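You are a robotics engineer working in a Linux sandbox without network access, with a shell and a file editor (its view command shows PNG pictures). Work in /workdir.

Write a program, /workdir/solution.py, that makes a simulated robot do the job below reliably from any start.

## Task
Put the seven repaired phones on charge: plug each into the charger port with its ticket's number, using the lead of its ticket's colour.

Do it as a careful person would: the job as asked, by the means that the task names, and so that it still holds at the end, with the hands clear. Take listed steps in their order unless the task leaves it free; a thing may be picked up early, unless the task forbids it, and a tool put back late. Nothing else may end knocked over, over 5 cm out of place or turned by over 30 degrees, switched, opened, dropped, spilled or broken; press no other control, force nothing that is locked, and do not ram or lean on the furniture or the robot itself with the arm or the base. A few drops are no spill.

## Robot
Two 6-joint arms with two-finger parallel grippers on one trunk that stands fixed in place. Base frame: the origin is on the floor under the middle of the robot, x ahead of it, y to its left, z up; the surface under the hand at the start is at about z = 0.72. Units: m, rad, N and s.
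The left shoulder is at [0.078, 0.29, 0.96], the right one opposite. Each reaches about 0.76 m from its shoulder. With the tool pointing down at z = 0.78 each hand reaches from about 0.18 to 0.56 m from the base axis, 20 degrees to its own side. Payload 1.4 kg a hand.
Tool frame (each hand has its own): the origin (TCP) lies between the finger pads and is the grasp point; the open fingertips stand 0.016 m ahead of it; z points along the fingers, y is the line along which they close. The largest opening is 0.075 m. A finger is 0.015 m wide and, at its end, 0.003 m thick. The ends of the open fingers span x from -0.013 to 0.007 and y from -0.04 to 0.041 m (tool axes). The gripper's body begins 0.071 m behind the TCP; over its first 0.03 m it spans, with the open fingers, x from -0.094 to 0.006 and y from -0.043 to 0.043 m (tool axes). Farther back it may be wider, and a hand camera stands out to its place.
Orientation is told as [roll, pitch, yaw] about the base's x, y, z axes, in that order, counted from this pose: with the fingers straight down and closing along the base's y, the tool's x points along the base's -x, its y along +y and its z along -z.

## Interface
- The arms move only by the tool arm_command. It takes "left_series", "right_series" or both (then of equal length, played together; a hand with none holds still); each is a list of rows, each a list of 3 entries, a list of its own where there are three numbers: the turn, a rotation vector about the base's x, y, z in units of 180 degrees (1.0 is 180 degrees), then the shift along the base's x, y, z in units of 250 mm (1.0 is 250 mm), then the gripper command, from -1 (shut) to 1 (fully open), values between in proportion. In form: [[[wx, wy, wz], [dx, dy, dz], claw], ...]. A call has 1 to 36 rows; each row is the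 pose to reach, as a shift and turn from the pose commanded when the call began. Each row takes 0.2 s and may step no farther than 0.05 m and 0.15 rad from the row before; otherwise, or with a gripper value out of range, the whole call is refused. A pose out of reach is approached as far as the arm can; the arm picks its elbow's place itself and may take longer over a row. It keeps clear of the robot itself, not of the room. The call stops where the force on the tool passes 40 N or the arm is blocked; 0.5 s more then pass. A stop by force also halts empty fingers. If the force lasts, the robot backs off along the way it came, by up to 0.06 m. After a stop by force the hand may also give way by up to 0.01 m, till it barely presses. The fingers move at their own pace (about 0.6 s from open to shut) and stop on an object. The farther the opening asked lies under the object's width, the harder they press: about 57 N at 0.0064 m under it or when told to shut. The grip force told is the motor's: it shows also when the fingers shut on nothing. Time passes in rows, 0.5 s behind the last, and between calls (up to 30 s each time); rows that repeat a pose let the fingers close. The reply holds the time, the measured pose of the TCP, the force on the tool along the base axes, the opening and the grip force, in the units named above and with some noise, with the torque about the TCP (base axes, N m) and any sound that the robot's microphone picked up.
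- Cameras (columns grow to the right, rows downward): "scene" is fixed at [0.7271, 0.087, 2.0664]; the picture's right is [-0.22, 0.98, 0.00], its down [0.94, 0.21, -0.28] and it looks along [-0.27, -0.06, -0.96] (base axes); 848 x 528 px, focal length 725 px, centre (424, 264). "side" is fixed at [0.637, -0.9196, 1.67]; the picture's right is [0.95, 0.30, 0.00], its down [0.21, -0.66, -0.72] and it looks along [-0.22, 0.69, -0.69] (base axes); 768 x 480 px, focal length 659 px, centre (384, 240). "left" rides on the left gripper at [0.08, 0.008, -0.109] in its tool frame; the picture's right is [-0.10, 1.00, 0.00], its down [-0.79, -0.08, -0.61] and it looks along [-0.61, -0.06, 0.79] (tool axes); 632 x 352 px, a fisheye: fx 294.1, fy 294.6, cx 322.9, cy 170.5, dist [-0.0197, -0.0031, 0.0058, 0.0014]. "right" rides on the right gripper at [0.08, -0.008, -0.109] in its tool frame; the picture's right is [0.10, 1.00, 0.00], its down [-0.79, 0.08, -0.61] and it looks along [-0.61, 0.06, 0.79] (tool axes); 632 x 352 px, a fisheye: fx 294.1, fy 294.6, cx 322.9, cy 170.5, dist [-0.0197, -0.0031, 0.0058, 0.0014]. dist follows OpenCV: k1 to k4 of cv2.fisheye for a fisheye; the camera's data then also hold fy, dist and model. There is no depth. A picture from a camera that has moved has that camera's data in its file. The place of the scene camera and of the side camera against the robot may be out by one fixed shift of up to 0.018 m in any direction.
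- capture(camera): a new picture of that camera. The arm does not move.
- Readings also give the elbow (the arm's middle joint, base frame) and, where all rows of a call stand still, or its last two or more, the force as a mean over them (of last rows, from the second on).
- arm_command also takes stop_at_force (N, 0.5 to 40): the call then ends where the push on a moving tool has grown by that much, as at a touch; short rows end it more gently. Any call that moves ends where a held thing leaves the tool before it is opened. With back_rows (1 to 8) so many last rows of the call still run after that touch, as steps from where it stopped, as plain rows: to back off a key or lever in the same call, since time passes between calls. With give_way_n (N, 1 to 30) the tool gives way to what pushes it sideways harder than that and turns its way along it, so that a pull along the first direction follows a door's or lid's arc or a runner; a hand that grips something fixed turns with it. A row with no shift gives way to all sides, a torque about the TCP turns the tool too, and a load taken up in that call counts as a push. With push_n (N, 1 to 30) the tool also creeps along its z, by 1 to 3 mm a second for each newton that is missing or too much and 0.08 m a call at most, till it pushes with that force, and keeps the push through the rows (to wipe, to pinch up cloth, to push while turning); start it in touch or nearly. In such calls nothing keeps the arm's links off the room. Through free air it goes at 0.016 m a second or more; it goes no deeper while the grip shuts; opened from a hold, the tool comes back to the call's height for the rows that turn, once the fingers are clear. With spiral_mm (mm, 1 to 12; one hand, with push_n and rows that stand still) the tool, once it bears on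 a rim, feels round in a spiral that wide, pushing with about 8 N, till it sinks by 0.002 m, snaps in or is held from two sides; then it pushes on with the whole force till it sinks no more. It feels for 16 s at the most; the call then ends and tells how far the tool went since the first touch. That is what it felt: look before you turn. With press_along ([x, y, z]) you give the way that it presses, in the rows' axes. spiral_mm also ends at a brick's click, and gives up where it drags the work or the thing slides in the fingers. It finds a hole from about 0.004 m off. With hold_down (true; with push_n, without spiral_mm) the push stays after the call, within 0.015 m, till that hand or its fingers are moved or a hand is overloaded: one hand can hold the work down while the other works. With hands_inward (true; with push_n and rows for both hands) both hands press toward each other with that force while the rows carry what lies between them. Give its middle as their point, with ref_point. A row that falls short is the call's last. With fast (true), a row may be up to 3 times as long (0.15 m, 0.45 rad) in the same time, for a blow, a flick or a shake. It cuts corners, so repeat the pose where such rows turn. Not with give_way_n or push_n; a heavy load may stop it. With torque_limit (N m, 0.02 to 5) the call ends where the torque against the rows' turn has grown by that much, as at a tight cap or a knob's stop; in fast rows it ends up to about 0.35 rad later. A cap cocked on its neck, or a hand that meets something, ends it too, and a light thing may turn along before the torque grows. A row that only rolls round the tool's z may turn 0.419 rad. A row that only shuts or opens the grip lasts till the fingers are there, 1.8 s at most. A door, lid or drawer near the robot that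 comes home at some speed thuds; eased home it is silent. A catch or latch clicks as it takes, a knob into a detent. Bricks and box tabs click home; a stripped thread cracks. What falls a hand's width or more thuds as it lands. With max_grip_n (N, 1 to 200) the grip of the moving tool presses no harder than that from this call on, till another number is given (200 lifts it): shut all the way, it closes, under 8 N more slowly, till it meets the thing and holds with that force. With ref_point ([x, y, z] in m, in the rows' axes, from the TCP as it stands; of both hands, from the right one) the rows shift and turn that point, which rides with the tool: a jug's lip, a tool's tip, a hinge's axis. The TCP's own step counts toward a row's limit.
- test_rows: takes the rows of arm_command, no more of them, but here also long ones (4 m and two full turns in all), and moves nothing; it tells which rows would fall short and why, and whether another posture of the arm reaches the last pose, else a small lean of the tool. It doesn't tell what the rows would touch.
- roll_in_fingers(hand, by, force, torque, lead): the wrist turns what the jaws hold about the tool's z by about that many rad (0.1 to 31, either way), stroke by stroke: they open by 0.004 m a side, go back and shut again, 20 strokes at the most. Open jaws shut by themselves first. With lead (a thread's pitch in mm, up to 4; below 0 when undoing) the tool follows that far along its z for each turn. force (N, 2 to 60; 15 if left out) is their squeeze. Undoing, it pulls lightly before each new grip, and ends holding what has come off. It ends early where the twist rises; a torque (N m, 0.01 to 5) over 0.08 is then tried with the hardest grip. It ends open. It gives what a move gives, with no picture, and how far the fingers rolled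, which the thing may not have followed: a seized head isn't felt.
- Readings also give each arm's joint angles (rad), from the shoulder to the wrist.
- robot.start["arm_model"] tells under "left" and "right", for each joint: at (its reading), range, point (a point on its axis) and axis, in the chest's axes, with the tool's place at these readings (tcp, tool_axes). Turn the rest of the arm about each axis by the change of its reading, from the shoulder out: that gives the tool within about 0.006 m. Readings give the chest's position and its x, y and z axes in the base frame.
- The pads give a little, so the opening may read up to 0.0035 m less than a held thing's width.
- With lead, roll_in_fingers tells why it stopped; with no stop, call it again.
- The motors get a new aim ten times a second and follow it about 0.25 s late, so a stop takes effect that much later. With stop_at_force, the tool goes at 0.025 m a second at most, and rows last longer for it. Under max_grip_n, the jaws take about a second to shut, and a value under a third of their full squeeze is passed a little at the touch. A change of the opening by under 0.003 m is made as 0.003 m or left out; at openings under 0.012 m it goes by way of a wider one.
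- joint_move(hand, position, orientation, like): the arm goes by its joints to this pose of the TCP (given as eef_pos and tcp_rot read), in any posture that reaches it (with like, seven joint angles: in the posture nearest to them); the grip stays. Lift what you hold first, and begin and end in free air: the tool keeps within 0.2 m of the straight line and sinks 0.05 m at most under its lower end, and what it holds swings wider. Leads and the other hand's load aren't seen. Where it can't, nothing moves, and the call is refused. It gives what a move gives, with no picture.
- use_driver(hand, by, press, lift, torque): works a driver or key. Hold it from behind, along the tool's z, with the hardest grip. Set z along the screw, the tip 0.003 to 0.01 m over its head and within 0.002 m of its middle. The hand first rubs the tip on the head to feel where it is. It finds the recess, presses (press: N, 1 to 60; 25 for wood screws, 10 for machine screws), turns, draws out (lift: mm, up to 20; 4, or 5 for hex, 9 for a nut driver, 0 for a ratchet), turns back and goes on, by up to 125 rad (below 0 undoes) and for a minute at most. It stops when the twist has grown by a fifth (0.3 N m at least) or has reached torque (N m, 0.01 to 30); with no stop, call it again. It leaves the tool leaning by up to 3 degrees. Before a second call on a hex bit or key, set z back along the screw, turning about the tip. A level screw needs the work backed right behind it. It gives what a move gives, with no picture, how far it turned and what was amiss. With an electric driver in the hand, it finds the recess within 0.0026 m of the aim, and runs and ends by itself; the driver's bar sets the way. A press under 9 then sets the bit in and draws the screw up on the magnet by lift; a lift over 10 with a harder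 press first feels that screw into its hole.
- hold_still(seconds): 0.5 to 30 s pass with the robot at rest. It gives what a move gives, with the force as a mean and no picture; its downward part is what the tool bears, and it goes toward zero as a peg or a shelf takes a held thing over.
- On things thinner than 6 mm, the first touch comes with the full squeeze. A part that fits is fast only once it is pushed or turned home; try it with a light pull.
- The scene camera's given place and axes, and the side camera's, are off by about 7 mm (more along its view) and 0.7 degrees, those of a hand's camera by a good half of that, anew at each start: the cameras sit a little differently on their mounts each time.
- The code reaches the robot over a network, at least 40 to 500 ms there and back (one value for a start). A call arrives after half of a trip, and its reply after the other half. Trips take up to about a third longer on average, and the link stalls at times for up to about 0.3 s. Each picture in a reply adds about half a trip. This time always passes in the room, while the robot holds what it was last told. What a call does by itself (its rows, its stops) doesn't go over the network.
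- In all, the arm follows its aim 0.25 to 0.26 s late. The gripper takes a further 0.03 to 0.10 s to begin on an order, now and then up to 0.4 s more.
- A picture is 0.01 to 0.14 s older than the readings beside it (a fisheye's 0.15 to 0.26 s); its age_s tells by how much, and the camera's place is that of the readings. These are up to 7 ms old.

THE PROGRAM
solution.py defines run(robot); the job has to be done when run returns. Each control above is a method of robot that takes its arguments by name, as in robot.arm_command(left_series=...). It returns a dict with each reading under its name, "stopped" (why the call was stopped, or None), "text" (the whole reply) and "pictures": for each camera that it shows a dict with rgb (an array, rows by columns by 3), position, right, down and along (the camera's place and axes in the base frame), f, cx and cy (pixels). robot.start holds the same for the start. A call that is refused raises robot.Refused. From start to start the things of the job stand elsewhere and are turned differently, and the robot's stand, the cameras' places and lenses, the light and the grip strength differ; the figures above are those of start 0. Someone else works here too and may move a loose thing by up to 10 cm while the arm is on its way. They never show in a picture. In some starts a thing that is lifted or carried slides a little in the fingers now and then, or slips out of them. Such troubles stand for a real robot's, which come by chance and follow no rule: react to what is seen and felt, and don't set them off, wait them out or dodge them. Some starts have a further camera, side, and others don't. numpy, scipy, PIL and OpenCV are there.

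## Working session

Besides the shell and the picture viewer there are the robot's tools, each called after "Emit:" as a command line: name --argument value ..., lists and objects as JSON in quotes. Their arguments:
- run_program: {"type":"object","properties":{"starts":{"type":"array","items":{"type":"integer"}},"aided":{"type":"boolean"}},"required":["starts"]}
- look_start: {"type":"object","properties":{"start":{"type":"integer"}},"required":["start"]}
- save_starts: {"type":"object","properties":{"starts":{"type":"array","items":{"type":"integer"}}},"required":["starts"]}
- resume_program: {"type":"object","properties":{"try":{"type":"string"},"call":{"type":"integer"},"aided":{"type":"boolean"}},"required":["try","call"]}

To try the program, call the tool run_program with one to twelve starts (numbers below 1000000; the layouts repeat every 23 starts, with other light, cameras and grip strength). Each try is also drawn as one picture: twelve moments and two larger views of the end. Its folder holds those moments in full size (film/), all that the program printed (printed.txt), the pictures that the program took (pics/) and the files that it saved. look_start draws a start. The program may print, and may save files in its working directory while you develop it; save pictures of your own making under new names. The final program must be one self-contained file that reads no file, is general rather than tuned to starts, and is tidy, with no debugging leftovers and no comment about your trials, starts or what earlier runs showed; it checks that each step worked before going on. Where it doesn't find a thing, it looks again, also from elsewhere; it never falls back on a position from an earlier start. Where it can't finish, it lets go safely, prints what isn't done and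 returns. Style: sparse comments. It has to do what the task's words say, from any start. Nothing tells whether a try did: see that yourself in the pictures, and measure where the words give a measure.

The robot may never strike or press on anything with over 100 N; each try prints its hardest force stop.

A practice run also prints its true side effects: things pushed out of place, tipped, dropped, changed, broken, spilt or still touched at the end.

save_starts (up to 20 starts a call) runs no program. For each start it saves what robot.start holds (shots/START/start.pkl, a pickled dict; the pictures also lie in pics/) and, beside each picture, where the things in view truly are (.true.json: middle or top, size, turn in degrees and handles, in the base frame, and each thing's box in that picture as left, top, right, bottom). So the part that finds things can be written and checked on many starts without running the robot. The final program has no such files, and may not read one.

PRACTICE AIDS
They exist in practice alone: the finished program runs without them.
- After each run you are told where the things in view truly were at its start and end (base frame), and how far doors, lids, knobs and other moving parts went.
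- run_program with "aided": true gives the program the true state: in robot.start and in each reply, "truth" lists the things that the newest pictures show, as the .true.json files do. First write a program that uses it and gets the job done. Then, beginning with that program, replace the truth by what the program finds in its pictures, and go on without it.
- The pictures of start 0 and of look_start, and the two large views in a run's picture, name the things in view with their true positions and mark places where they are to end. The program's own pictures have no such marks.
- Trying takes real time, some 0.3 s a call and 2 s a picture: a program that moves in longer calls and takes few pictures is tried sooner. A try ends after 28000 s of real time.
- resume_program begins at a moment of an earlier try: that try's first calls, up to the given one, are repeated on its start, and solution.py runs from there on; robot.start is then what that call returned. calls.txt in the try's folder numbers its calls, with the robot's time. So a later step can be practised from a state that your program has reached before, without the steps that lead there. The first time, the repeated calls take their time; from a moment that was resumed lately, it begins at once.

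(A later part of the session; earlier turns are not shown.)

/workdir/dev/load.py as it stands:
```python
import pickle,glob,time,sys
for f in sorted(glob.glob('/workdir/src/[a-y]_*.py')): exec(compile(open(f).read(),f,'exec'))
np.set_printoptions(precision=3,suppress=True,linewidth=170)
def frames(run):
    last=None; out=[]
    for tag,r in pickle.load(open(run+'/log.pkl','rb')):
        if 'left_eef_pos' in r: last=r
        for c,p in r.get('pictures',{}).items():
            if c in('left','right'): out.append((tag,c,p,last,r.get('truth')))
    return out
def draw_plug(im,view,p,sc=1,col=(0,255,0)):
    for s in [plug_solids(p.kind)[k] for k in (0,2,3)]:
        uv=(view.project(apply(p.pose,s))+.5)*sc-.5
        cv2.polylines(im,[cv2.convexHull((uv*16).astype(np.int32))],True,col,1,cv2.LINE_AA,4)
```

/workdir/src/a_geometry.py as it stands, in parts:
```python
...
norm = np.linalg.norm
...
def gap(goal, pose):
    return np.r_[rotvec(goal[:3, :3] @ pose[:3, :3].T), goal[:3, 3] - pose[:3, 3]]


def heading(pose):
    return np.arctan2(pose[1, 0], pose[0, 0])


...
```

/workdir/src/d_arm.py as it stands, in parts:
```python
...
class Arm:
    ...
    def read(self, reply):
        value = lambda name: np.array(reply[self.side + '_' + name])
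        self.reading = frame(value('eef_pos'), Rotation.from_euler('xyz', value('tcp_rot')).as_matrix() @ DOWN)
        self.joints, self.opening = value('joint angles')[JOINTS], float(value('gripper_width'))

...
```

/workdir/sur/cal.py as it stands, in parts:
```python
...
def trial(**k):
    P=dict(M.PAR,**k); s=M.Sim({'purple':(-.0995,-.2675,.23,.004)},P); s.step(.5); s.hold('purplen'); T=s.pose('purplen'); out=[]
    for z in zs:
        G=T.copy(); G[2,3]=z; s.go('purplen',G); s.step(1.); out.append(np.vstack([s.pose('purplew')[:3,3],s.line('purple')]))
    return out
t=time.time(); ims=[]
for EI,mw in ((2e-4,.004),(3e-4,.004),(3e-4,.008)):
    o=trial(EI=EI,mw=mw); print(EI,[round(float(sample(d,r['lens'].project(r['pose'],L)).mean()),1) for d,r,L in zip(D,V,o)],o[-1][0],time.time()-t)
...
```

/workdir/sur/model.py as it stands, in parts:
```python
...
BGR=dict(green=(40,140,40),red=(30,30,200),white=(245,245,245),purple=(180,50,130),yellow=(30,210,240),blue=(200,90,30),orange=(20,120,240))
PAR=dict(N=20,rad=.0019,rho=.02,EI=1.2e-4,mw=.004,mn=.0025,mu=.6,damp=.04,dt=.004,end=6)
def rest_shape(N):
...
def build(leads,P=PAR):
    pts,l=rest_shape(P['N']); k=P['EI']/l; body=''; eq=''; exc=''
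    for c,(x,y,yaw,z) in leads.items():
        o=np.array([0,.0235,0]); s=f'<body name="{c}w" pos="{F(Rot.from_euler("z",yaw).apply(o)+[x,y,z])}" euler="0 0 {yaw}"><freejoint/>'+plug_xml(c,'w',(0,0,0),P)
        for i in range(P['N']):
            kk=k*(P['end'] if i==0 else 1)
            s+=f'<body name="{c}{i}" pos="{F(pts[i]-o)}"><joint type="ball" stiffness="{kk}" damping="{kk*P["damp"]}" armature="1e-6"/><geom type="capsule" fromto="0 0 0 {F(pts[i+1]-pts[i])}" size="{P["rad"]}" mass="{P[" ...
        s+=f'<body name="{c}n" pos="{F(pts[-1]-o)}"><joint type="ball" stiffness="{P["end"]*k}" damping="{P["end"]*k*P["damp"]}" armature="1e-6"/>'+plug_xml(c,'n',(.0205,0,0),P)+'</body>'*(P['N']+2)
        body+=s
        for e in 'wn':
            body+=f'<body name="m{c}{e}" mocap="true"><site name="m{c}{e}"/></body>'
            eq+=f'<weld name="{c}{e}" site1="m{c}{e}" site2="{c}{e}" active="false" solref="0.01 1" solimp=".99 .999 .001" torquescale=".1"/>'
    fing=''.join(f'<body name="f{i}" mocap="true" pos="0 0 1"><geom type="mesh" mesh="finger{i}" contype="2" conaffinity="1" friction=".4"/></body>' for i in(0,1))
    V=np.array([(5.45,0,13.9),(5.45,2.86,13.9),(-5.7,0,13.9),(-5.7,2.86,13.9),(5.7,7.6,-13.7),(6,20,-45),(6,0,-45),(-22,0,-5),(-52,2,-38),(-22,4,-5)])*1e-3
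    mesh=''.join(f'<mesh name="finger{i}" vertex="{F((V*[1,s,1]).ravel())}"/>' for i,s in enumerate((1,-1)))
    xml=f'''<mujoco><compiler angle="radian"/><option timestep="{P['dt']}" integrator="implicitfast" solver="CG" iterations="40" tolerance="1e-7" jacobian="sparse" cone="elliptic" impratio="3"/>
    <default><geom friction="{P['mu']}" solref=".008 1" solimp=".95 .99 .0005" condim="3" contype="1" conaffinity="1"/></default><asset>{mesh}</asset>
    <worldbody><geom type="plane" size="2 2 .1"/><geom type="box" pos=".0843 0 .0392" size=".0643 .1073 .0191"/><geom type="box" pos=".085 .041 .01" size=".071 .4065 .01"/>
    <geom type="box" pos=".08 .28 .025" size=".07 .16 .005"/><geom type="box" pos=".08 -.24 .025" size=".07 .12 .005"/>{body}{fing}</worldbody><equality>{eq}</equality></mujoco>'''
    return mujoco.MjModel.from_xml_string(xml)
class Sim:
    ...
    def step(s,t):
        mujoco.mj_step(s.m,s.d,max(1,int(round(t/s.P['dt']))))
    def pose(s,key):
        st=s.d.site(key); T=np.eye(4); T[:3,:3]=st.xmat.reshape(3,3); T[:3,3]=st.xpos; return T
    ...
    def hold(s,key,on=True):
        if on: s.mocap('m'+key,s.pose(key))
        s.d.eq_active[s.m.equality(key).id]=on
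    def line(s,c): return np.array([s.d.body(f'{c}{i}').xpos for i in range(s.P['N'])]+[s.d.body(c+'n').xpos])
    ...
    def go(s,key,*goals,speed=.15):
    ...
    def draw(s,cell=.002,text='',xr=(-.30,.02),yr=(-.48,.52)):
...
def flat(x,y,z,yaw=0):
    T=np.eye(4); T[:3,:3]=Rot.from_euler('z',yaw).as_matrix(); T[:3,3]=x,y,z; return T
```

View /workdir/v/a.png

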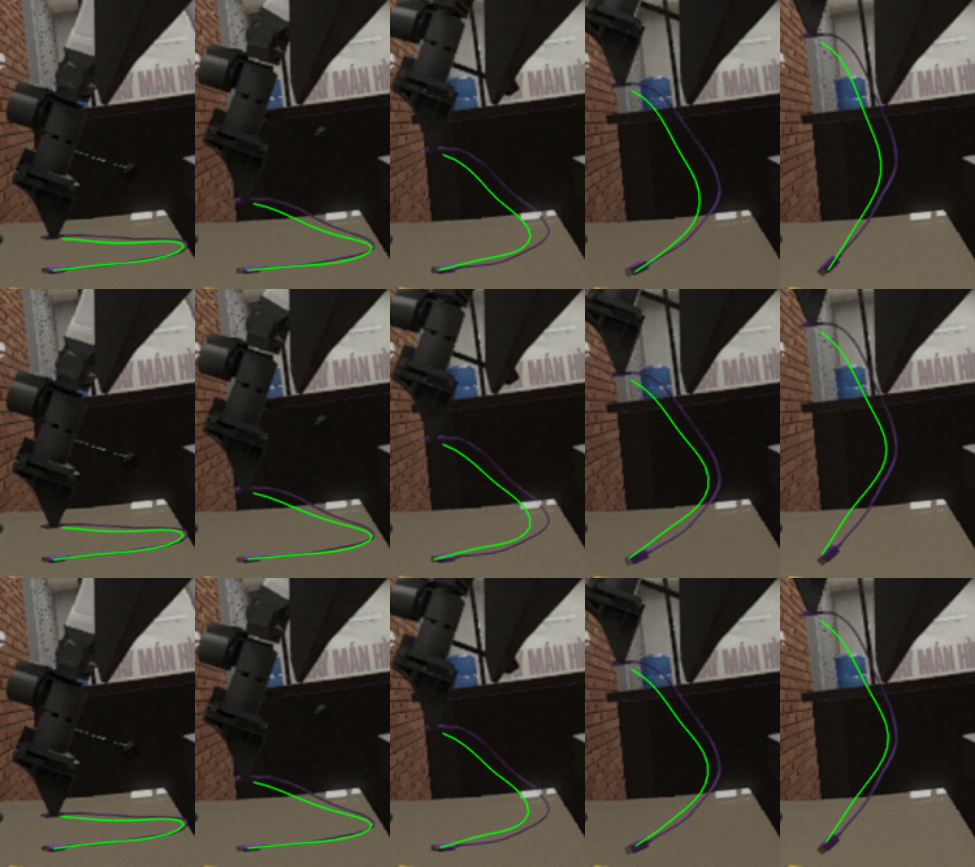

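```bash
cd /workdir; python3 - <<'EOF'
s=open('sur/model.py').read()
s=s.replace('solref="0.01 1" solimp=".99 .999 .001" torquescale=".1"','solref="0.008 1" solimp=".9999 .9999 .001" torquescale="1"').replace("EI=1.2e-4","EI=2.4e-4").replace('solver="CG" iterations="40" tolerance="1e-7"','solver="Newton" iterations="30" tolerance="1e-8"')
open('sur/model.py','w').write(s)
s=open('sur/cal.py').read()
s=s.replace("((2e-4,.004),(3e-4,.004),(3e-4,.008))","((1.6e-4,.004),(2.4e-4,.004))").replace("    return out","    print(np.degrees(gap(s.pose('purplen'),G)[:3]),s.pose('purplew')[:3,:3]); return out")
open('sur/cal.py','w').write(s)
EOF
python3 sur/cal.py; python3 - <<'EOF'
import json,glob
d=json.load(open(glob.glob('/workdir/shots/3/**/*scene*.true.json',recursive=True)[0])); print(str(d)[:900])
EOF
```

```text
[ 0.006 -0.03  -0.   ] [[ 0.529 -0.51  -0.678]
 [ 0.475 -0.484  0.735]
 [-0.703 -0.711 -0.014]]
0.00016 [18.7, 21.0, 21.9, 10.0, 5.6, 10.8] [-0.1   -0.224  0.02 ] 0.34166646003723145
[ 0.008 -0.038 -0.002] [[ 0.484 -0.592 -0.645]
 [ 0.401 -0.505  0.764]
 [-0.778 -0.628 -0.007]]
0.00024 [18.7, 21.2, 21.1, 10.5, 5.4, 11.6] [-0.096 -0.224  0.021] 0.652472734451294
{'time_s': 0.0, 'things': [{'name': 'green lead', 'centre': [0.246, 0.122, 0.724], 'corners': [[0.172, 0.16, 0.725], [0.159, 0.11, 0.724], [0.347, 0.088, 0.723], [0.358, 0.13, 0.724]], 'top_z': 0.726, 'box': [456, 211, 502, 307]}, {'name': 'wide green plug', 'centre': [0.379, 0.13, 0.724], 'size': [0.016, 0.008, 0.044], 'yaw': -88.0, 'tilt': 90, 'foot_top_z': [0.72, 0.728], 'box': [500, 306, 513, 329]}, {'name': 'narrow green plug', 'centre': [0.365, 0.086, 0.723], 'size': [0.012, 0.007, 0.038], 'yaw': -98.0, 'tilt': 90, 'foot_top_z': [0.72, 0.727], 'box': [478, 307, 486, 327]}, {'name': 'red lead', 'centre':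 [0.196, 0.37, 0.722], 'corners': [[0.134, 0.427, 0.722], [0.114, 0.367, 0.722], [0.287, 0.306, 0.723], [0.303, 0.351, 0.724]], 'top_z': 0.724, 'box': [599, 174, 612, 248]}, {'name': 'wide red plug', 'centre': [0.323, 0.343, 0.724], 'size': [0.016, 0.008, 0.044], 'yaw': -113.0, 'tilt
```

View /workdir/v/a.png

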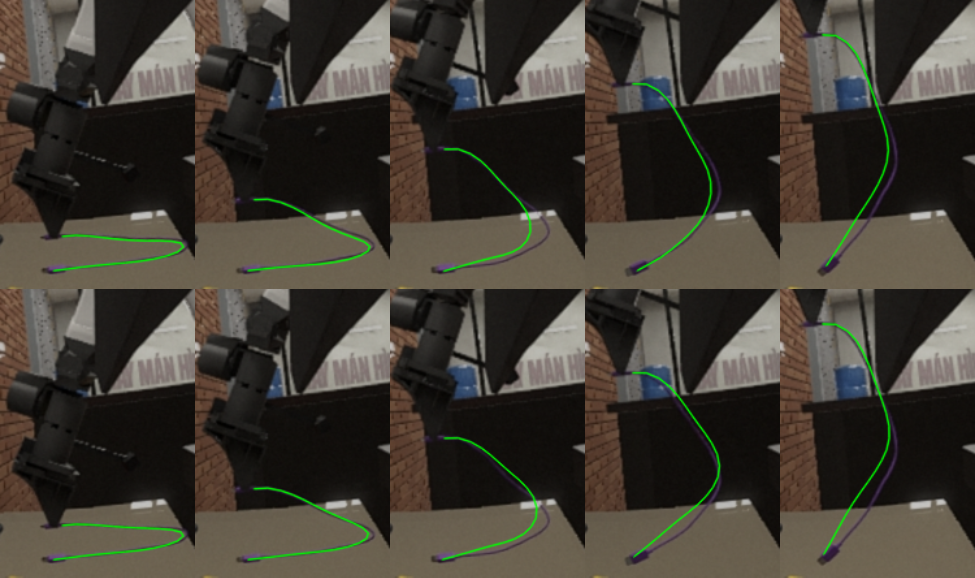

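```bash
cd /workdir; sed -i 's/EI=2.4e-4/EI=2e-4/' sur/model.py; cat > sur/e1.py <<'EOF'
import sys; sys.path.insert(0,'/workdir/sur'); from model import *
def desc(s,key):
    T=s.pose(key); return '(%4.0f %4.0f z%2.0f yaw%4.0f up%5.2f)'%(*T[:3,3]*1e3,np.degrees(np.arctan2(T[1,0],T[0,0])),T[2,2])
def dome(s,key,G,other,R=.30,top=.25,low=.05):
    A=s.pose(key); O=s.pose(other)[:3,3]; D=np.linalg.norm(G[:2,3]-A[:2,3]); h=np.clip(1.3*D,low,top); path=[]
    ya,yg=np.arctan2(A[1,0],A[0,0]),np.arctan2(G[1,0],G[0,0])
    for t in np.linspace(0,1,13):
        p=A[:3,3]*(1-t)+G[:3,3]*t; d=np.linalg.norm(p[:2]-O[:2])
        path.append(flat(p[0],p[1],max(low,min(h,np.sqrt(max(R*R-d*d,0)))),ya*(1-t)+yg*t))
    s.go(key,*path,G)
def hang(s,key,G,via,H=.43):
    A=s.pose(key); s.go(key,flat(*A[:2,3],H,np.arctan2(A[1,0],A[0,0])),flat(*via,H)); s.step(.5); s.go(key,flat(*via,.27))
    dome(s,key,G,key[:-1]+'wn'[key[-1]=='w'],low=.05,top=.27) if np.linalg.norm(G[:2,3]-via)>.02 else s.go(key,G)
if __name__=='__main__':
  ims=[]
  for mode in ('dome','hang'):
    for e,sg in (('n',-1),('w',1),('n',1),('w',-1)):
        row=[]
        for D in (.1,.2,.3,.38):
            s=Sim({'red':(-.09,0,0,.004)}); s.step(.3); key='red'+e; o='red'+'wn'[e=='w']; s.hold(key); G=flat(-.035,s.pose(o)[1,3]+sg*D,.03)
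            if mode=='dome': dome(s,key,G,o)
            else: hang(s,key,G,np.array([-.09,s.pose(key)[1,3]]))
            s.step(1); print(mode,e,sg,D,desc(s,o)); row.append(s.draw(.0025,'%s %s %g'%(mode,e,sg*D),yr=(-.42,.2) if sg<0 else (-.2,.42)))
        ims.append(np.hstack(row))
  cv2.imwrite('v/a.png',np.vstack(ims))
EOF
time python3 sur/e1.py
```

```text
dome n -1 0.1 ( -85   32 z 4 yaw  35 up 1.00)
dome n -1 0.2 ( -99   32 z 4 yaw  74 up-1.00)
dome n -1 0.3 ( -66   11 z 4 yaw  62 up 1.00)
dome n -1 0.38 ( -66    4 z 4 yaw  76 up 1.00)
dome w 1 0.1 ( -80  -32 z 3 yaw -33 up 1.00)
dome w 1 0.2 ( -94  -29 z 3 yaw -72 up-1.00)
dome w 1 0.3 ( -65   -0 z 3 yaw -61 up 1.00)
dome w 1 0.38 ( -55   18 z 3 yaw -71 up 1.00)
dome n 1 0.1 ( -84   49 z 4 yaw -63 up 1.00)
dome n 1 0.2 ( -83   62 z 4 yaw -63 up 1.00)
dome n 1 0.3 ( -84   59 z 7 yaw -70 up 0.92)
dome n 1 0.38 ( -62   74 z 4 yaw -73 up-1.00)
dome w -1 0.1 ( -82  -47 z 3 yaw  61 up 1.00)
dome w -1 0.2 ( -82  -57 z 3 yaw  63 up 1.00)
dome w -1 0.3 ( -82  -55 z 6 yaw  71 up 0.84)
dome w -1 0.38 ( -62  -72 z 4 yaw  76 up-1.00)
hang n -1 0.1 (-167   25 z 4 yaw  80 up 1.00)
hang n -1 0.2 (-246  -66 z 4 yaw 143 up-1.00)
hang n -1 0.3 (-248  -66 z 4 yaw 122 up-1.00)
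hang n -1 0.38 (-245  -64 z 7 yaw 115 up-0.95)
hang w 1 0.1 (-190  -35 z 3 yaw -87 up 1.00)
hang w 1 0.2 (-201   -7 z 5 yaw -99 up-0.96)
hang w 1 0.3 (-166   31 z 3 yaw -78 up 1.00)
hang w 1 0.38 (-161   34 z 3 yaw -89 up 1.00)
hang n 1 0.1 (-232   -0 z 4 yaw-119 up 1.00)
hang n 1 0.2 (-226    7 z 4 yaw-111 up 1.00)
hang n 1 0.3 (-187   97 z 4 yaw -99 up 1.00)
hang n 1 0.38 (-169  172 z 4 yaw -94 up 1.00)
hang w -1 0.1 (-255 -153 z 3 yaw-140 up-1.00)
hang w -1 0.2 (-183  -30 z 3 yaw  97 up 1.00)
hang w -1 0.3 (-147 -113 z 3 yaw  85 up 1.00)
hang w -1 0.38 (-133 -186 z 3 yaw  81 up 1.00)
real	0m11.147s
user	0m11.315s
sys	0m0.036s
```

View /workdir/v/a.png

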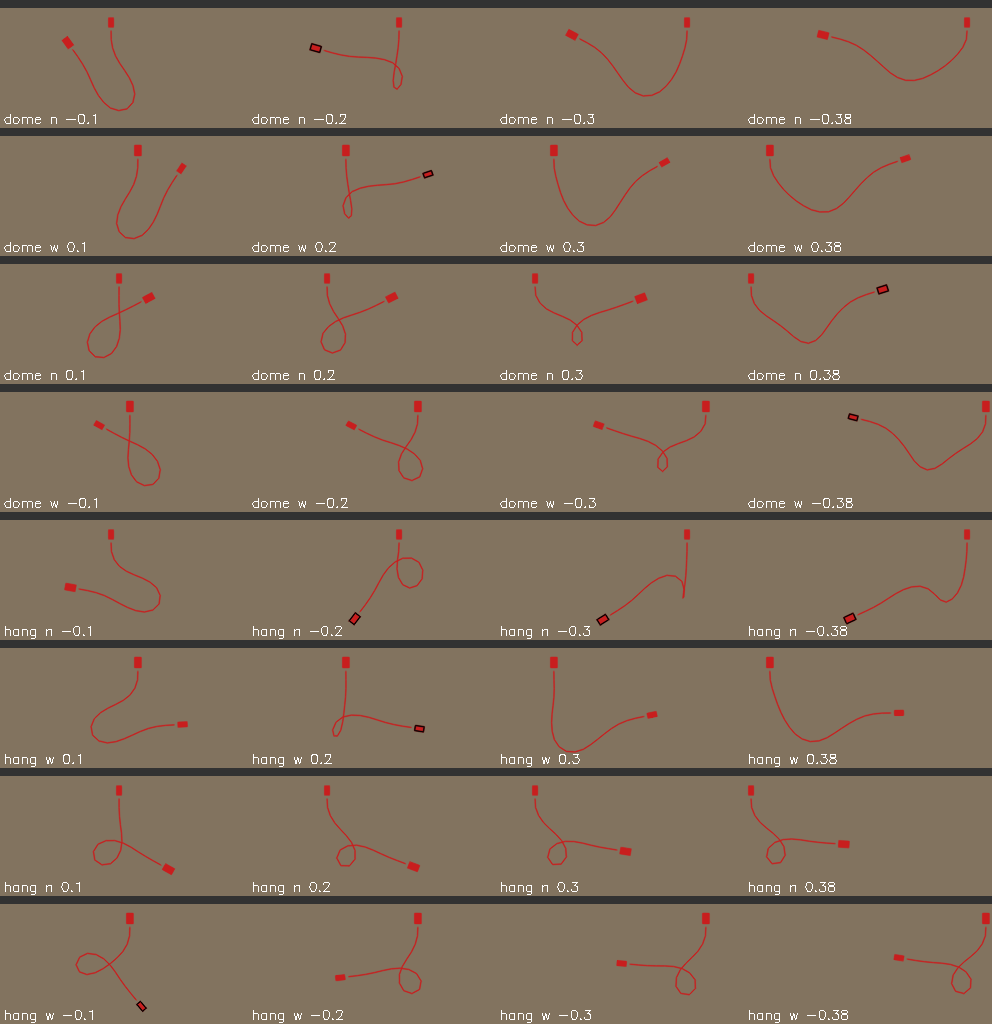

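```bash
cd /workdir; cat > sur/job.py <<'EOF'
import sys,time; sys.path.insert(0,'/workdir/sur'); from model import *
from collections import Counter
NOM=dict(red=.385,blue=.275,green=.155,orange=.05,white=-.06,yellow=-.168,purple=-.28)
PORT={}
for c,n,y in zip('green red white purple yellow blue orange'.split(),(1,3,2,5,4,7,6),(.402,.320,.239,.157,-.157,-.239,-.320)):
    PORT[c+'w']=flat(-.0125,(4-n)*.028,.0313); PORT[c+'n']=flat(-.012,y,.0251)
C={c[0].upper():c for c in NOM}
def layout(seed):
    g=np.random.default_rng(seed); o=g.uniform(-.025,.025); x0=g.uniform(-.115,-.065); zs=g.permutation(7)
    return {c:(min(x0+g.uniform(-.04,.04),-.042),y+o+g.uniform(-.012,.012),g.uniform(-.42,.42),.004+.0075*zs[i]) for i,(c,y) in enumerate(NOM.items())}
yaw_of=lambda T:np.arctan2(T[1,0],T[0,0])
other=lambda k:k[:-1]+'wn'[k[-1]=='w']
def dense(L,n=5): return np.vstack([L[:-1]*(1-t)+L[1:]*t for t in np.arange(n)/n])
class World(Sim):
    def __init__(s,seed,**P):
        super().__init__(layout(seed),dict(PAR,**P)); s.step(1.); s.log=[]; s.film=[]; s.stat=Counter()
    def points(s,but):
        out=[]
        for c in s.cols:
            L=s.line(c)
            out.append(dense(L if c!=but[:-1] else L[3:] if but[-1]=='w' else L[:-3]))
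            for e in 'wn':
                if c+e!=but:
                    a,b,h,sh=KIND[e]; T=s.pose(c+e); out.append(np.array([(x,y,0) for x in np.linspace(-a/2-.008,a/2+sh,8) for y in(-b/2+.002,b/2-.002)])@T[:3,:3].T+T[:3,3])
        return np.vstack(out)
    def near(s,key,T,xs,half):
        q=s.points(key); q=q[q[:,2]<.07]; q=(q-T[:3,3])@flat(0,0,0,yaw_of(T))[:3,:3]
        return ((q[:,0]>xs[0])&(q[:,0]<xs[1])&(abs(q[:,1])<half)).any()
    def faults(s,key):
        T=s.pose(key); a,b,h,sh=KIND[key[-1]]; f=[]
        if T[2,2]<-.5: f.append('flip'+key[-1])
        if abs(T[2,2])<.975 or T[2,3]>h/2+.003: f.append('tilt')
        if s.near(key,T,(-a/2-.001,-a/2+.016),b/2+.009): f.append('block')
        if T[0,3]>-.025 or T[0,3]<-.19 or abs(yaw_of(T))>1.9: f.append('reach')
        return f
    def carry(s,key,G,top=.18,R=.33,low=.045,gain=1.3,rigid=.37):
        f=s.faults(key); s.log.append(key[0].upper()+key[-1]+(':'+','.join(f) if f else ''))
        for x in f: s.stat[x]+=1
        s.stat['picks']+=1; s.stat['bad']+=bool(set(f)-{'flipn'})
        s.hold(key); A=s.pose(key); O=s.pose(other(key))[:3,3]; D=np.linalg.norm(G[:2,3]-A[:2,3]); fixed=other(key) in s.fixed
        h=np.clip(gain*D,low,.30 if fixed else top); path=[]; ya,yg=yaw_of(A),yaw_of(G); Fl=np.diag([1,-1,-1,1.]) if A[2,2]<0 else np.eye(4)
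        for t in np.linspace(0,1,13):
            p=A[:3,3]*(1-t)+G[:3,3]*t; d=np.linalg.norm(p[:2]-O[:2]); r=rigid if fixed else R
            path.append(flat(p[0],p[1],max(low,min(h,np.sqrt(max(r*r-d*d,0)))),ya*(1-t)+yg*t)@Fl)
        s.go(key,*path,G@Fl); return Fl
    def plug(s,key,**k):
        G=PORT[key].copy(); G[0,3]-=.03; Fl=s.carry(key,G,**k); s.go(key,PORT[key]@Fl); s.fixed.add(key); s.step(.3); s.film.append(s.draw(.003,s.log[-1]))
    def free_spot(s,key,y,span=.36,x0=-.085,ry=.08,yaw=0):
        q=s.points(key); own=np.linalg.norm(q[:,None]-s.line(key[:-1])[None],axis=2).min(1)<.012; q=q[~own]; O=s.pose(other(key))[:3,3]; best=None
        for x in np.arange(-.15,-.05,.01):
            for yy in np.arange(y-ry,y+ry+.001,.01):
                if np.hypot(x-O[0],yy-O[1])>span: continue
                d=np.linalg.norm(q[:,:2]-[x,yy],axis=1).min(); c=-min(d,.035)*10+abs(yy-y)+.5*abs(x-x0)
                if best is None or c<best[0]: best=c,x,yy
        return flat(best[1],best[2],KIND[key[-1]][2]/2+.0003,yaw) if best else flat(x0,O[1]+np.sign(y-O[1])*span,.004,yaw)
    def put(s,key,y,ry=.05,span=.36,**k):
        s.carry(key,s.free_spot(key,y,span,ry=ry),**k); s.step(.2); s.hold(key,False); s.step(.5); s.film.append(s.draw(.003,s.log[-1]))
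    def script(s,text,**k):
        for w in text.split():
            key=C[w[0]]+w[1]
            s.put(key,float(w[2:]),**k) if w[2:] else s.plug(key,**k)
        s.stat['hook']=sum(v>1.5 for v in s.peak.values())
def tile(ims,cols):
    ims=list(ims)
    while len(ims)%cols: ims.append(ims[0]*0)
    return np.vstack([np.hstack(ims[k:k+cols]) for k in range(0,len(ims),cols)])
def one(a):
    seed,text,k=a; w=World(seed); w.script(text,**k); return w.stat,[l for l in w.log if ':' in l],round(max(w.peak.values()),1)
def many(text,n=12,**k):
    from multiprocessing import Pool
    with Pool(2) as p: R=p.map(one,[(s,text,k) for s in range(n)])
    tot=sum((r[0] for r in R),Counter()); print(text,k); print('  clean',sum(not(r[0]['bad'] or r[0]['hook']) for r in R),'/',n,dict(tot)); print('  ',dict(Counter(l.split(':')[0] for r in R for l in r[1] if not l.endswith(':flipn'))),'peak',[float(r[2]) for r in R],flush=True)
if __name__=='__main__':
    t=time.time(); w=World(int(sys.argv[1])); w.film.append(w.draw(.003)); w.script(sys.argv[2]); print(w.log,dict(w.stat),{k:round(v,1) for k,v in w.peak.items() if v>.5},time.time()-t); cv2.imwrite('/workdir/v/a.png',tile(w.film,4))
EOF
export OMP_NUM_THREADS=1; python3 sur/job.py 0 "On Ow Bn-0.04 Bw Bn Gw Gn Ww Wn Rn Rw Pw Pn Yn Yw"
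```

```text
['On', 'Ow', 'Bn', 'Bw', 'Bn', 'Gw', 'Gn', 'Ww', 'Wn', 'Rn:block', 'Rw', 'Pw', 'Pn:block', 'Yn', 'Yw:block'] {'picks': 15, 'bad': 3, 'block': 3, 'hook': np.int64(2)} {'orangen': np.float64(1.3), 'orangew': np.float64(2.2), 'bluen': np.float64(15.7), 'purplew': np.float64(1.3)} 35.12649917602539
```

View /workdir/v/a.png

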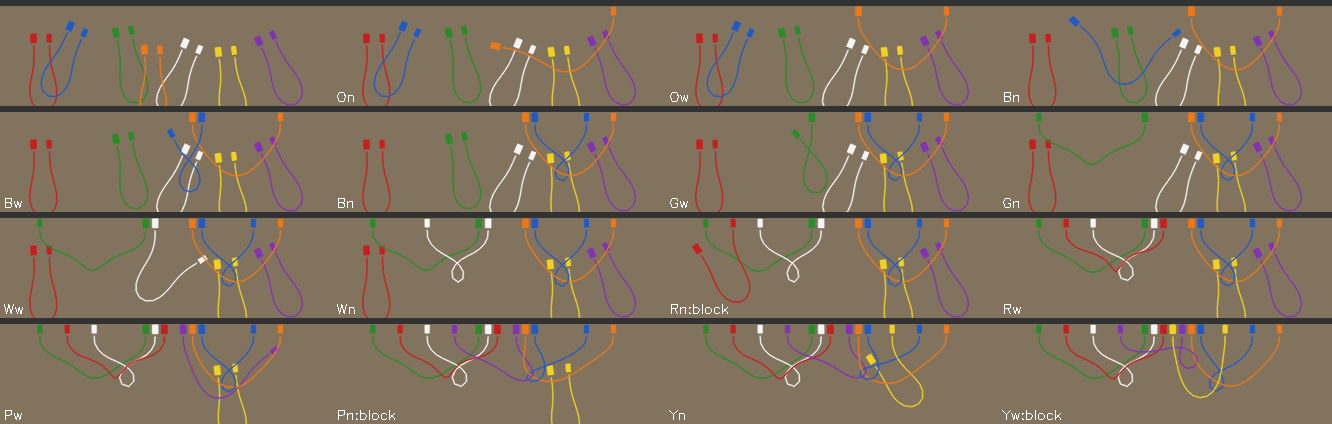

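```bash
cd /workdir; export OMP_NUM_THREADS=1; cat > sur/r1.py <<'EOF'
from job import *
many("On Ow Bn-0.04 Bw Bn Gw Gn Ww Wn Rn Rw Pw Pn Yn Yw",8)
many("Pw Pn On Ow Bn-0.04 Bn Bw Yn Yw Ww Wn Rn Rw Gn Gw".replace("Bn-0.04 Bn Bw","Bn-0.04 Bw0.02 Bn Bw"),8)
many("Pn-0.42 Pw-0.37 On Ow-0.26 Ww Wn0.01 Yn Yw Ow Bn-0.04 Bw0.02 Bn Bw Rn Rw0.28 Gn Gw0.36 Wn Rw Gw Pw Pn",8)
EOF
cd sur; time python3 r1.py
```

```text
On Ow Bn-0.04 Bw Bn Gw Gn Ww Wn Rn Rw Pw Pn Yn Yw {}
  clean 0 / 8 {'picks': 120, 'bad': 28, 'block': 25, 'hook': np.int64(10), 'reach': 3, 'flipn': 1, 'flipw': 1, 'tilt': 1}
   {'Rn': 2, 'Pn': 5, 'Yw': 5, 'Wn': 7, 'Rw': 1, 'Pw': 3, 'Ww': 1, 'Yn': 3, 'Bn': 1} peak [15.7, 10.9, 2.5, 8.8, 0.4, 13.2, 6.5, 0.7]
Pw Pn On Ow Bn-0.04 Bw0.02 Bn Bw Yn Yw Ww Wn Rn Rw Gn Gw {}
  clean 0 / 8 {'picks': 128, 'bad': 48, 'block': 31, 'tilt': 13, 'flipw': 8, 'reach': 6, 'hook': np.int64(21), 'flipn': 1}
   {'On': 1, 'Ow': 6, 'Bw': 6, 'Yw': 4, 'Wn': 7, 'Gn': 7, 'Gw': 8, 'Pn': 1, 'Ww': 5, 'Bn': 3} peak [17.0, 1.8, 3.1, 1.9, 3.1, 13.7, 17.7, 6.0]
Still running in the background as job /tmp/bash_jobs.1000/ef025afb2919 (pid 4123).
```

```bash
tail -4 /tmp/bash_jobs.1000/ef025afb2919/stdout; cat /tmp/bash_jobs.1000/ef025afb2919/stderr; cd /workdir; export OMP_NUM_THREADS=1; python3 sur/job.py 1 "Pn-0.42 Pw-0.37 On Ow-0.26 Ww Wn0.01 Yn Yw Ow Bn-0.04 Bw0.02 Bn Bw Rn Rw0.28 Gn Gw0.36 Wn Rw Gw Pw Pn"
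```

```text
   {'On': 1, 'Ow': 6, 'Bw': 6, 'Yw': 4, 'Wn': 7, 'Gn': 7, 'Gw': 8, 'Pn': 1, 'Ww': 5, 'Bn': 3} peak [17.0, 1.8, 3.1, 1.9, 3.1, 13.7, 17.7, 6.0]
Pn-0.42 Pw-0.37 On Ow-0.26 Ww Wn0.01 Yn Yw Ow Bn-0.04 Bw0.02 Bn Bw Rn Rw0.28 Gn Gw0.36 Wn Rw Gw Pw Pn {}
  clean 0 / 8 {'picks': 176, 'bad': 19, 'flipn': 5, 'tilt': 7, 'block': 17, 'hook': np.int64(1)}
   {'Bw': 7, 'Wn': 8, 'Yw': 3, 'Bn': 1} peak [0.4, 0.3, 2.6, 0.7, 0.3, 0.3, 0.6, 0.2]

real	11m33.112s
user	22m25.734s
sys	0m0.274s
['Pn', 'Pw', 'On', 'Ow', 'Ww', 'Wn', 'Yn', 'Yw', 'Ow', 'Bn', 'Bw', 'Bn', 'Bw:tilt', 'Rn', 'Rw', 'Gn', 'Gw', 'Wn:block', 'Rw', 'Gw', 'Pw', 'Pn'] {'picks': 22, 'bad': 2, 'tilt': 1, 'block': 1, 'hook': np.int64(0)} {} 68.09286308288574
```

View /workdir/v/a.png

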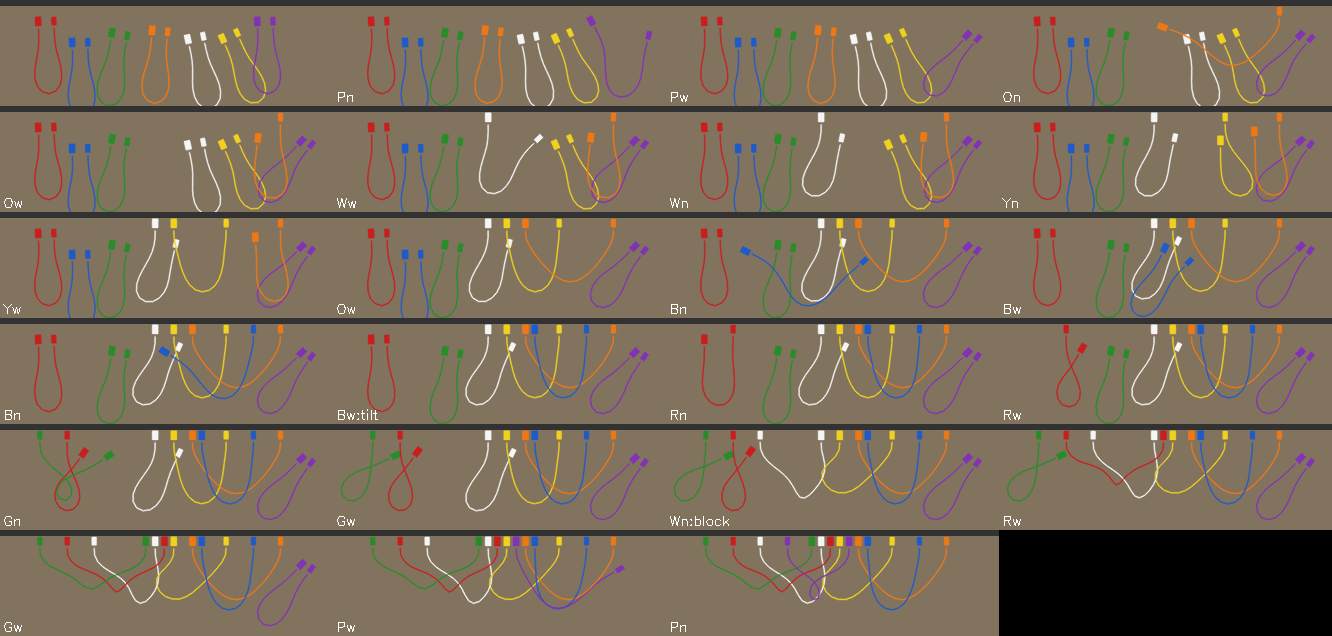

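```bash
cd /workdir; grep -n "advance\|hold\|held" runs/015_start10/notes.txt | sed -n 4,14p | cut -c1-90; python3 dev/vn.py v/a.png 4 3 100 80 runs/015_start10 44n 48n 50n 74n 76n 184n 2>&1 | tail -1; grep look runs/015_start10/notes.txt | cut -d' ' -f1 | head -40 | tr '\n' ' '
```

```text
48:37 == advance white wide right 25 False True
52:40 == advance white wide left 25 False True
60:48 held -1.605 4.863 [ 1.2 -3.   0. ]mm 0.2285 0.8573
63:51 hold 0.0147 [-0.1 -0.  -0.2]mm 0.03313 0.7069 pitch 1.222 0.03309
71:59 == advance orange wide right 25 False True
90:62 == advance yellow wide right 25 False True
95:64 == advance yellow wide right 25 False True
100:66 == advance yellow wide left 25 False True
108:74 held -1.304 1.386 [ 0.6 -2.6  0. ]mm 0.03451 0.8499
111:77 hold 0.0147 [-0.1 -0.  -0.3]mm 0.01537 0.845 pitch 3.083 0.003755
119:85 == advance yellow narrow right 25 False True
KeyError: 44
7 9 11 14 16 18 21 23 26 29 37 40 43 45 48 51 59 62 64 66 69 71 74 77 85 88 90 93 96 104 107 109 112 115 121 123 125 128 131 138 
```

```bash
cd /workdir; python3 dev/vn.py v/a.png 3.5 3 120 90 runs/015_start10 71n 77n 125n
```

```text
(no output)
```

View /workdir/v/a.png

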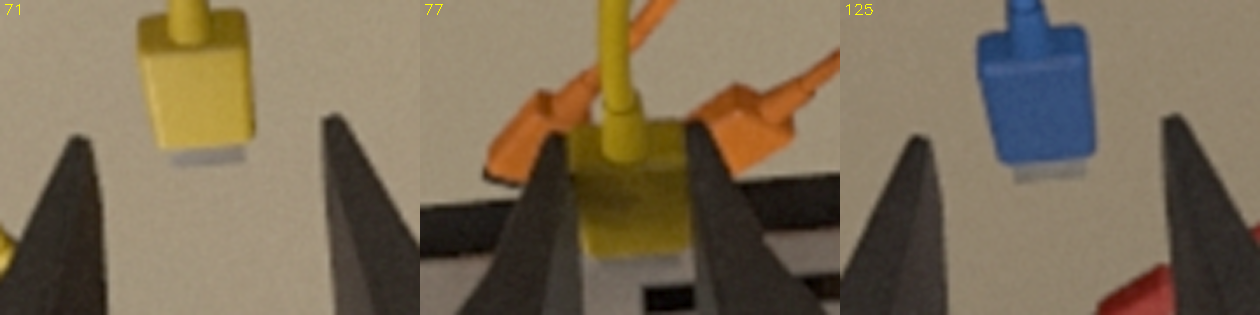

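```bash
cd /workdir; python3 - <<'EOF'
exec(open('dev/load.py').read())
import json
for run in sorted(glob.glob('runs/015*')):
    r=[r for r in pickle.load(open(run+'/notes.pkl','rb')) if 'rack' in r][5]; print(run,r['rack'][:3,3],np.degrees(heading(r['rack'])))
names=set()
for s in range(23):
    T={}
    for f in glob.glob('shots/%d/**/*.true.json'%s,recursive=True):
        for t in json.load(open(f))['things']: T[t['name']]=t
    names|=set(T)
    print(s,' '.join('%s(%.2f %.2f %d)'%(c[0],*T['wide %s plug'%c]['centre'][:2],T['wide %s plug'%c]['yaw']+90) for c in('red','green','white','yellow','purple') if 'wide %s plug'%c in T))
print(names)
d=pickle.load(open('dev/locks.pkl','rb')); print(type(d),len(d),str(d)[:400])
EOF
```

```text
runs/015_start0 [ 0.496 -0.058  0.723] 0.4788067912387954
runs/015_start10 [ 0.491 -0.013  0.723] 0.14624742366327484
runs/015_start5 [0.497 0.035 0.723] -0.20837990290711336
0 r(0.36 0.35 -22) g(0.42 0.11 6) w(0.42 -0.08 -25) y(0.44 -0.18 -14) p(0.38 -0.31 13)
1 r(0.28 0.45 6) g(0.32 0.22 10) w(0.35 -0.02 -1) y(0.37 -0.17 -12) p(0.28 -0.23 29)
2 r(0.42 0.39 25) g(0.45 0.17 22) w(0.47 -0.07 -20) y(0.49 -0.17 11) p(0.49 -0.28 14)
3 r(0.32 0.34 -23) g(0.38 0.13 2) w(0.34 -0.08 0) y(0.34 -0.19 -10) p(0.39 -0.37 9)
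4 r(0.42 0.34 30) g(0.40 0.06 12) w(0.40 -0.17 14) y(0.44 -0.27 10) p(0.41 -0.42 5)
5 r(0.36 0.45 -14) g(0.35 0.20 9) w(0.39 0.01 22) y(0.39 -0.10 18) p(0.42 -0.21 6)
6 r(0.47 0.27 1) g(0.44 0.02 25) w(0.43 -0.21 9) y(0.49 -0.32 -14) p(0.45 -0.42 18)
7 r(0.48 0.28 -19) g(0.48 0.09 8) w(0.47 -0.17 33) y(0.46 -0.31 12) p(0.48 -0.43 -33)
8 r(0.41 0.40 -21) g(0.38 0.14 21) w(0.47 -0.06 2) y(0.45 -0.16 28) p(0.45 -0.30 21)
9 r(0.31 0.41 -11) g(0.34 0.15 0) w(0.36 -0.09 23) y(0.36 -0.17 18) p(0.38 -0.25 4)
10 r(0.41 0.38 28) g(0.42 0.13 8) w(0.40 -0.08 11) y(0.40 -0.18 -10) p(0.45 -0.30 -14)
11 r(0.41 0.33 30) g(0.46 0.10 -17) w(0.49 -0.10 -30) y(0.48 -0.21 -15) p(0.46 -0.37 -12)
12 r(0.36 0.33 -14) g(0.39 0.09 -27) w(0.34 -0.17 6) y(0.38 -0.30 -18) p(0.29 -0.36 -12)
13 r(0.39 0.34 27) g(0.44 0.15 16) w(0.49 -0.11 7) y(0.49 -0.21 10) p(0.45 -0.32 -20)
14 r(0.50 0.21 -32) g(0.48 0.05 -13) w(0.41 -0.20 -27) y(0.46 -0.31 -2) p(0.46 -0.47 30)
15 r(0.35 0.32 -2) g(0.49 0.14 -1) w(0.47 -0.13 10) y(0.48 -0.22 25) p(0.41 -0.31 24)
16 r(0.42 0.38 23) g(0.40 0.19 17) w(0.40 -0.04 -25) y(0.39 -0.18 19) p(0.42 -0.33 -5)
17 r(0.32 0.31 32) g(0.41 0.13 -26) w(0.38 -0.09 10) y(0.40 -0.20 1) p(0.33 -0.34 18)
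18 r(0.39 0.25 -12) g(0.31 -0.01 -22) w(0.34 -0.24 9) y(0.35 -0.35 -15) p(0.33 -0.45 17)
19 r(0.41 0.43 -8) g(0.44 0.19 15) w(0.44 -0.07 9) y(0.44 -0.22 -8) p(0.42 -0.32 17)
20 r(0.48 0.42 27) g(0.42 0.21 -13) w(0.49 -0.02 -13) y(0.50 -0.12 5) p(0.47 -0.27 7)
21 r(0.48 0.39 8) g(0.43 0.10 10) w(0.48 -0.09 -29) y(0.50 -0.21 -7) p(0.50 -0.32 -16)
22 r(0.28 0.34 39) g(0.36 0.10 1) w(0.40 -0.11 -12) y(0.34 -0.21 3) p(0.31 -0.35 36)
{'narrow white plug', 'narrow purple plug', 'red lead', 'narrow yellow plug', 'narrow green plug', 'wide green plug', 'wide purple plug', 'green lead', 'yellow lead', 'purple lead', 'wide white plug', 'wide yellow plug', 'blue lead', 'white lead', 'narrow red plug', 'wide red plug'}
<class 'dict'> 24 {(0, 'left'): (array([[ 0.132,  0.451,  0.883],
       [ 0.99 , -0.1  , -0.097],
       [ 0.044,  0.887, -0.46 ]]), array([-0.236,  0.261,  0.279])), (0, 'right'): (array([[-0.134,  0.44 ,  0.888],
       [ 0.991,  0.06 ,  0.12 ],
       [-0.001,  0.896, -0.444]]), array([-0.231, -0.136,  0.278])), (1, 'left'): (array([[ 0.018,  0.426,  0.905],
       [ 0.999, -0.035, -0.004],
       [ 0.03 ,  0.9
```

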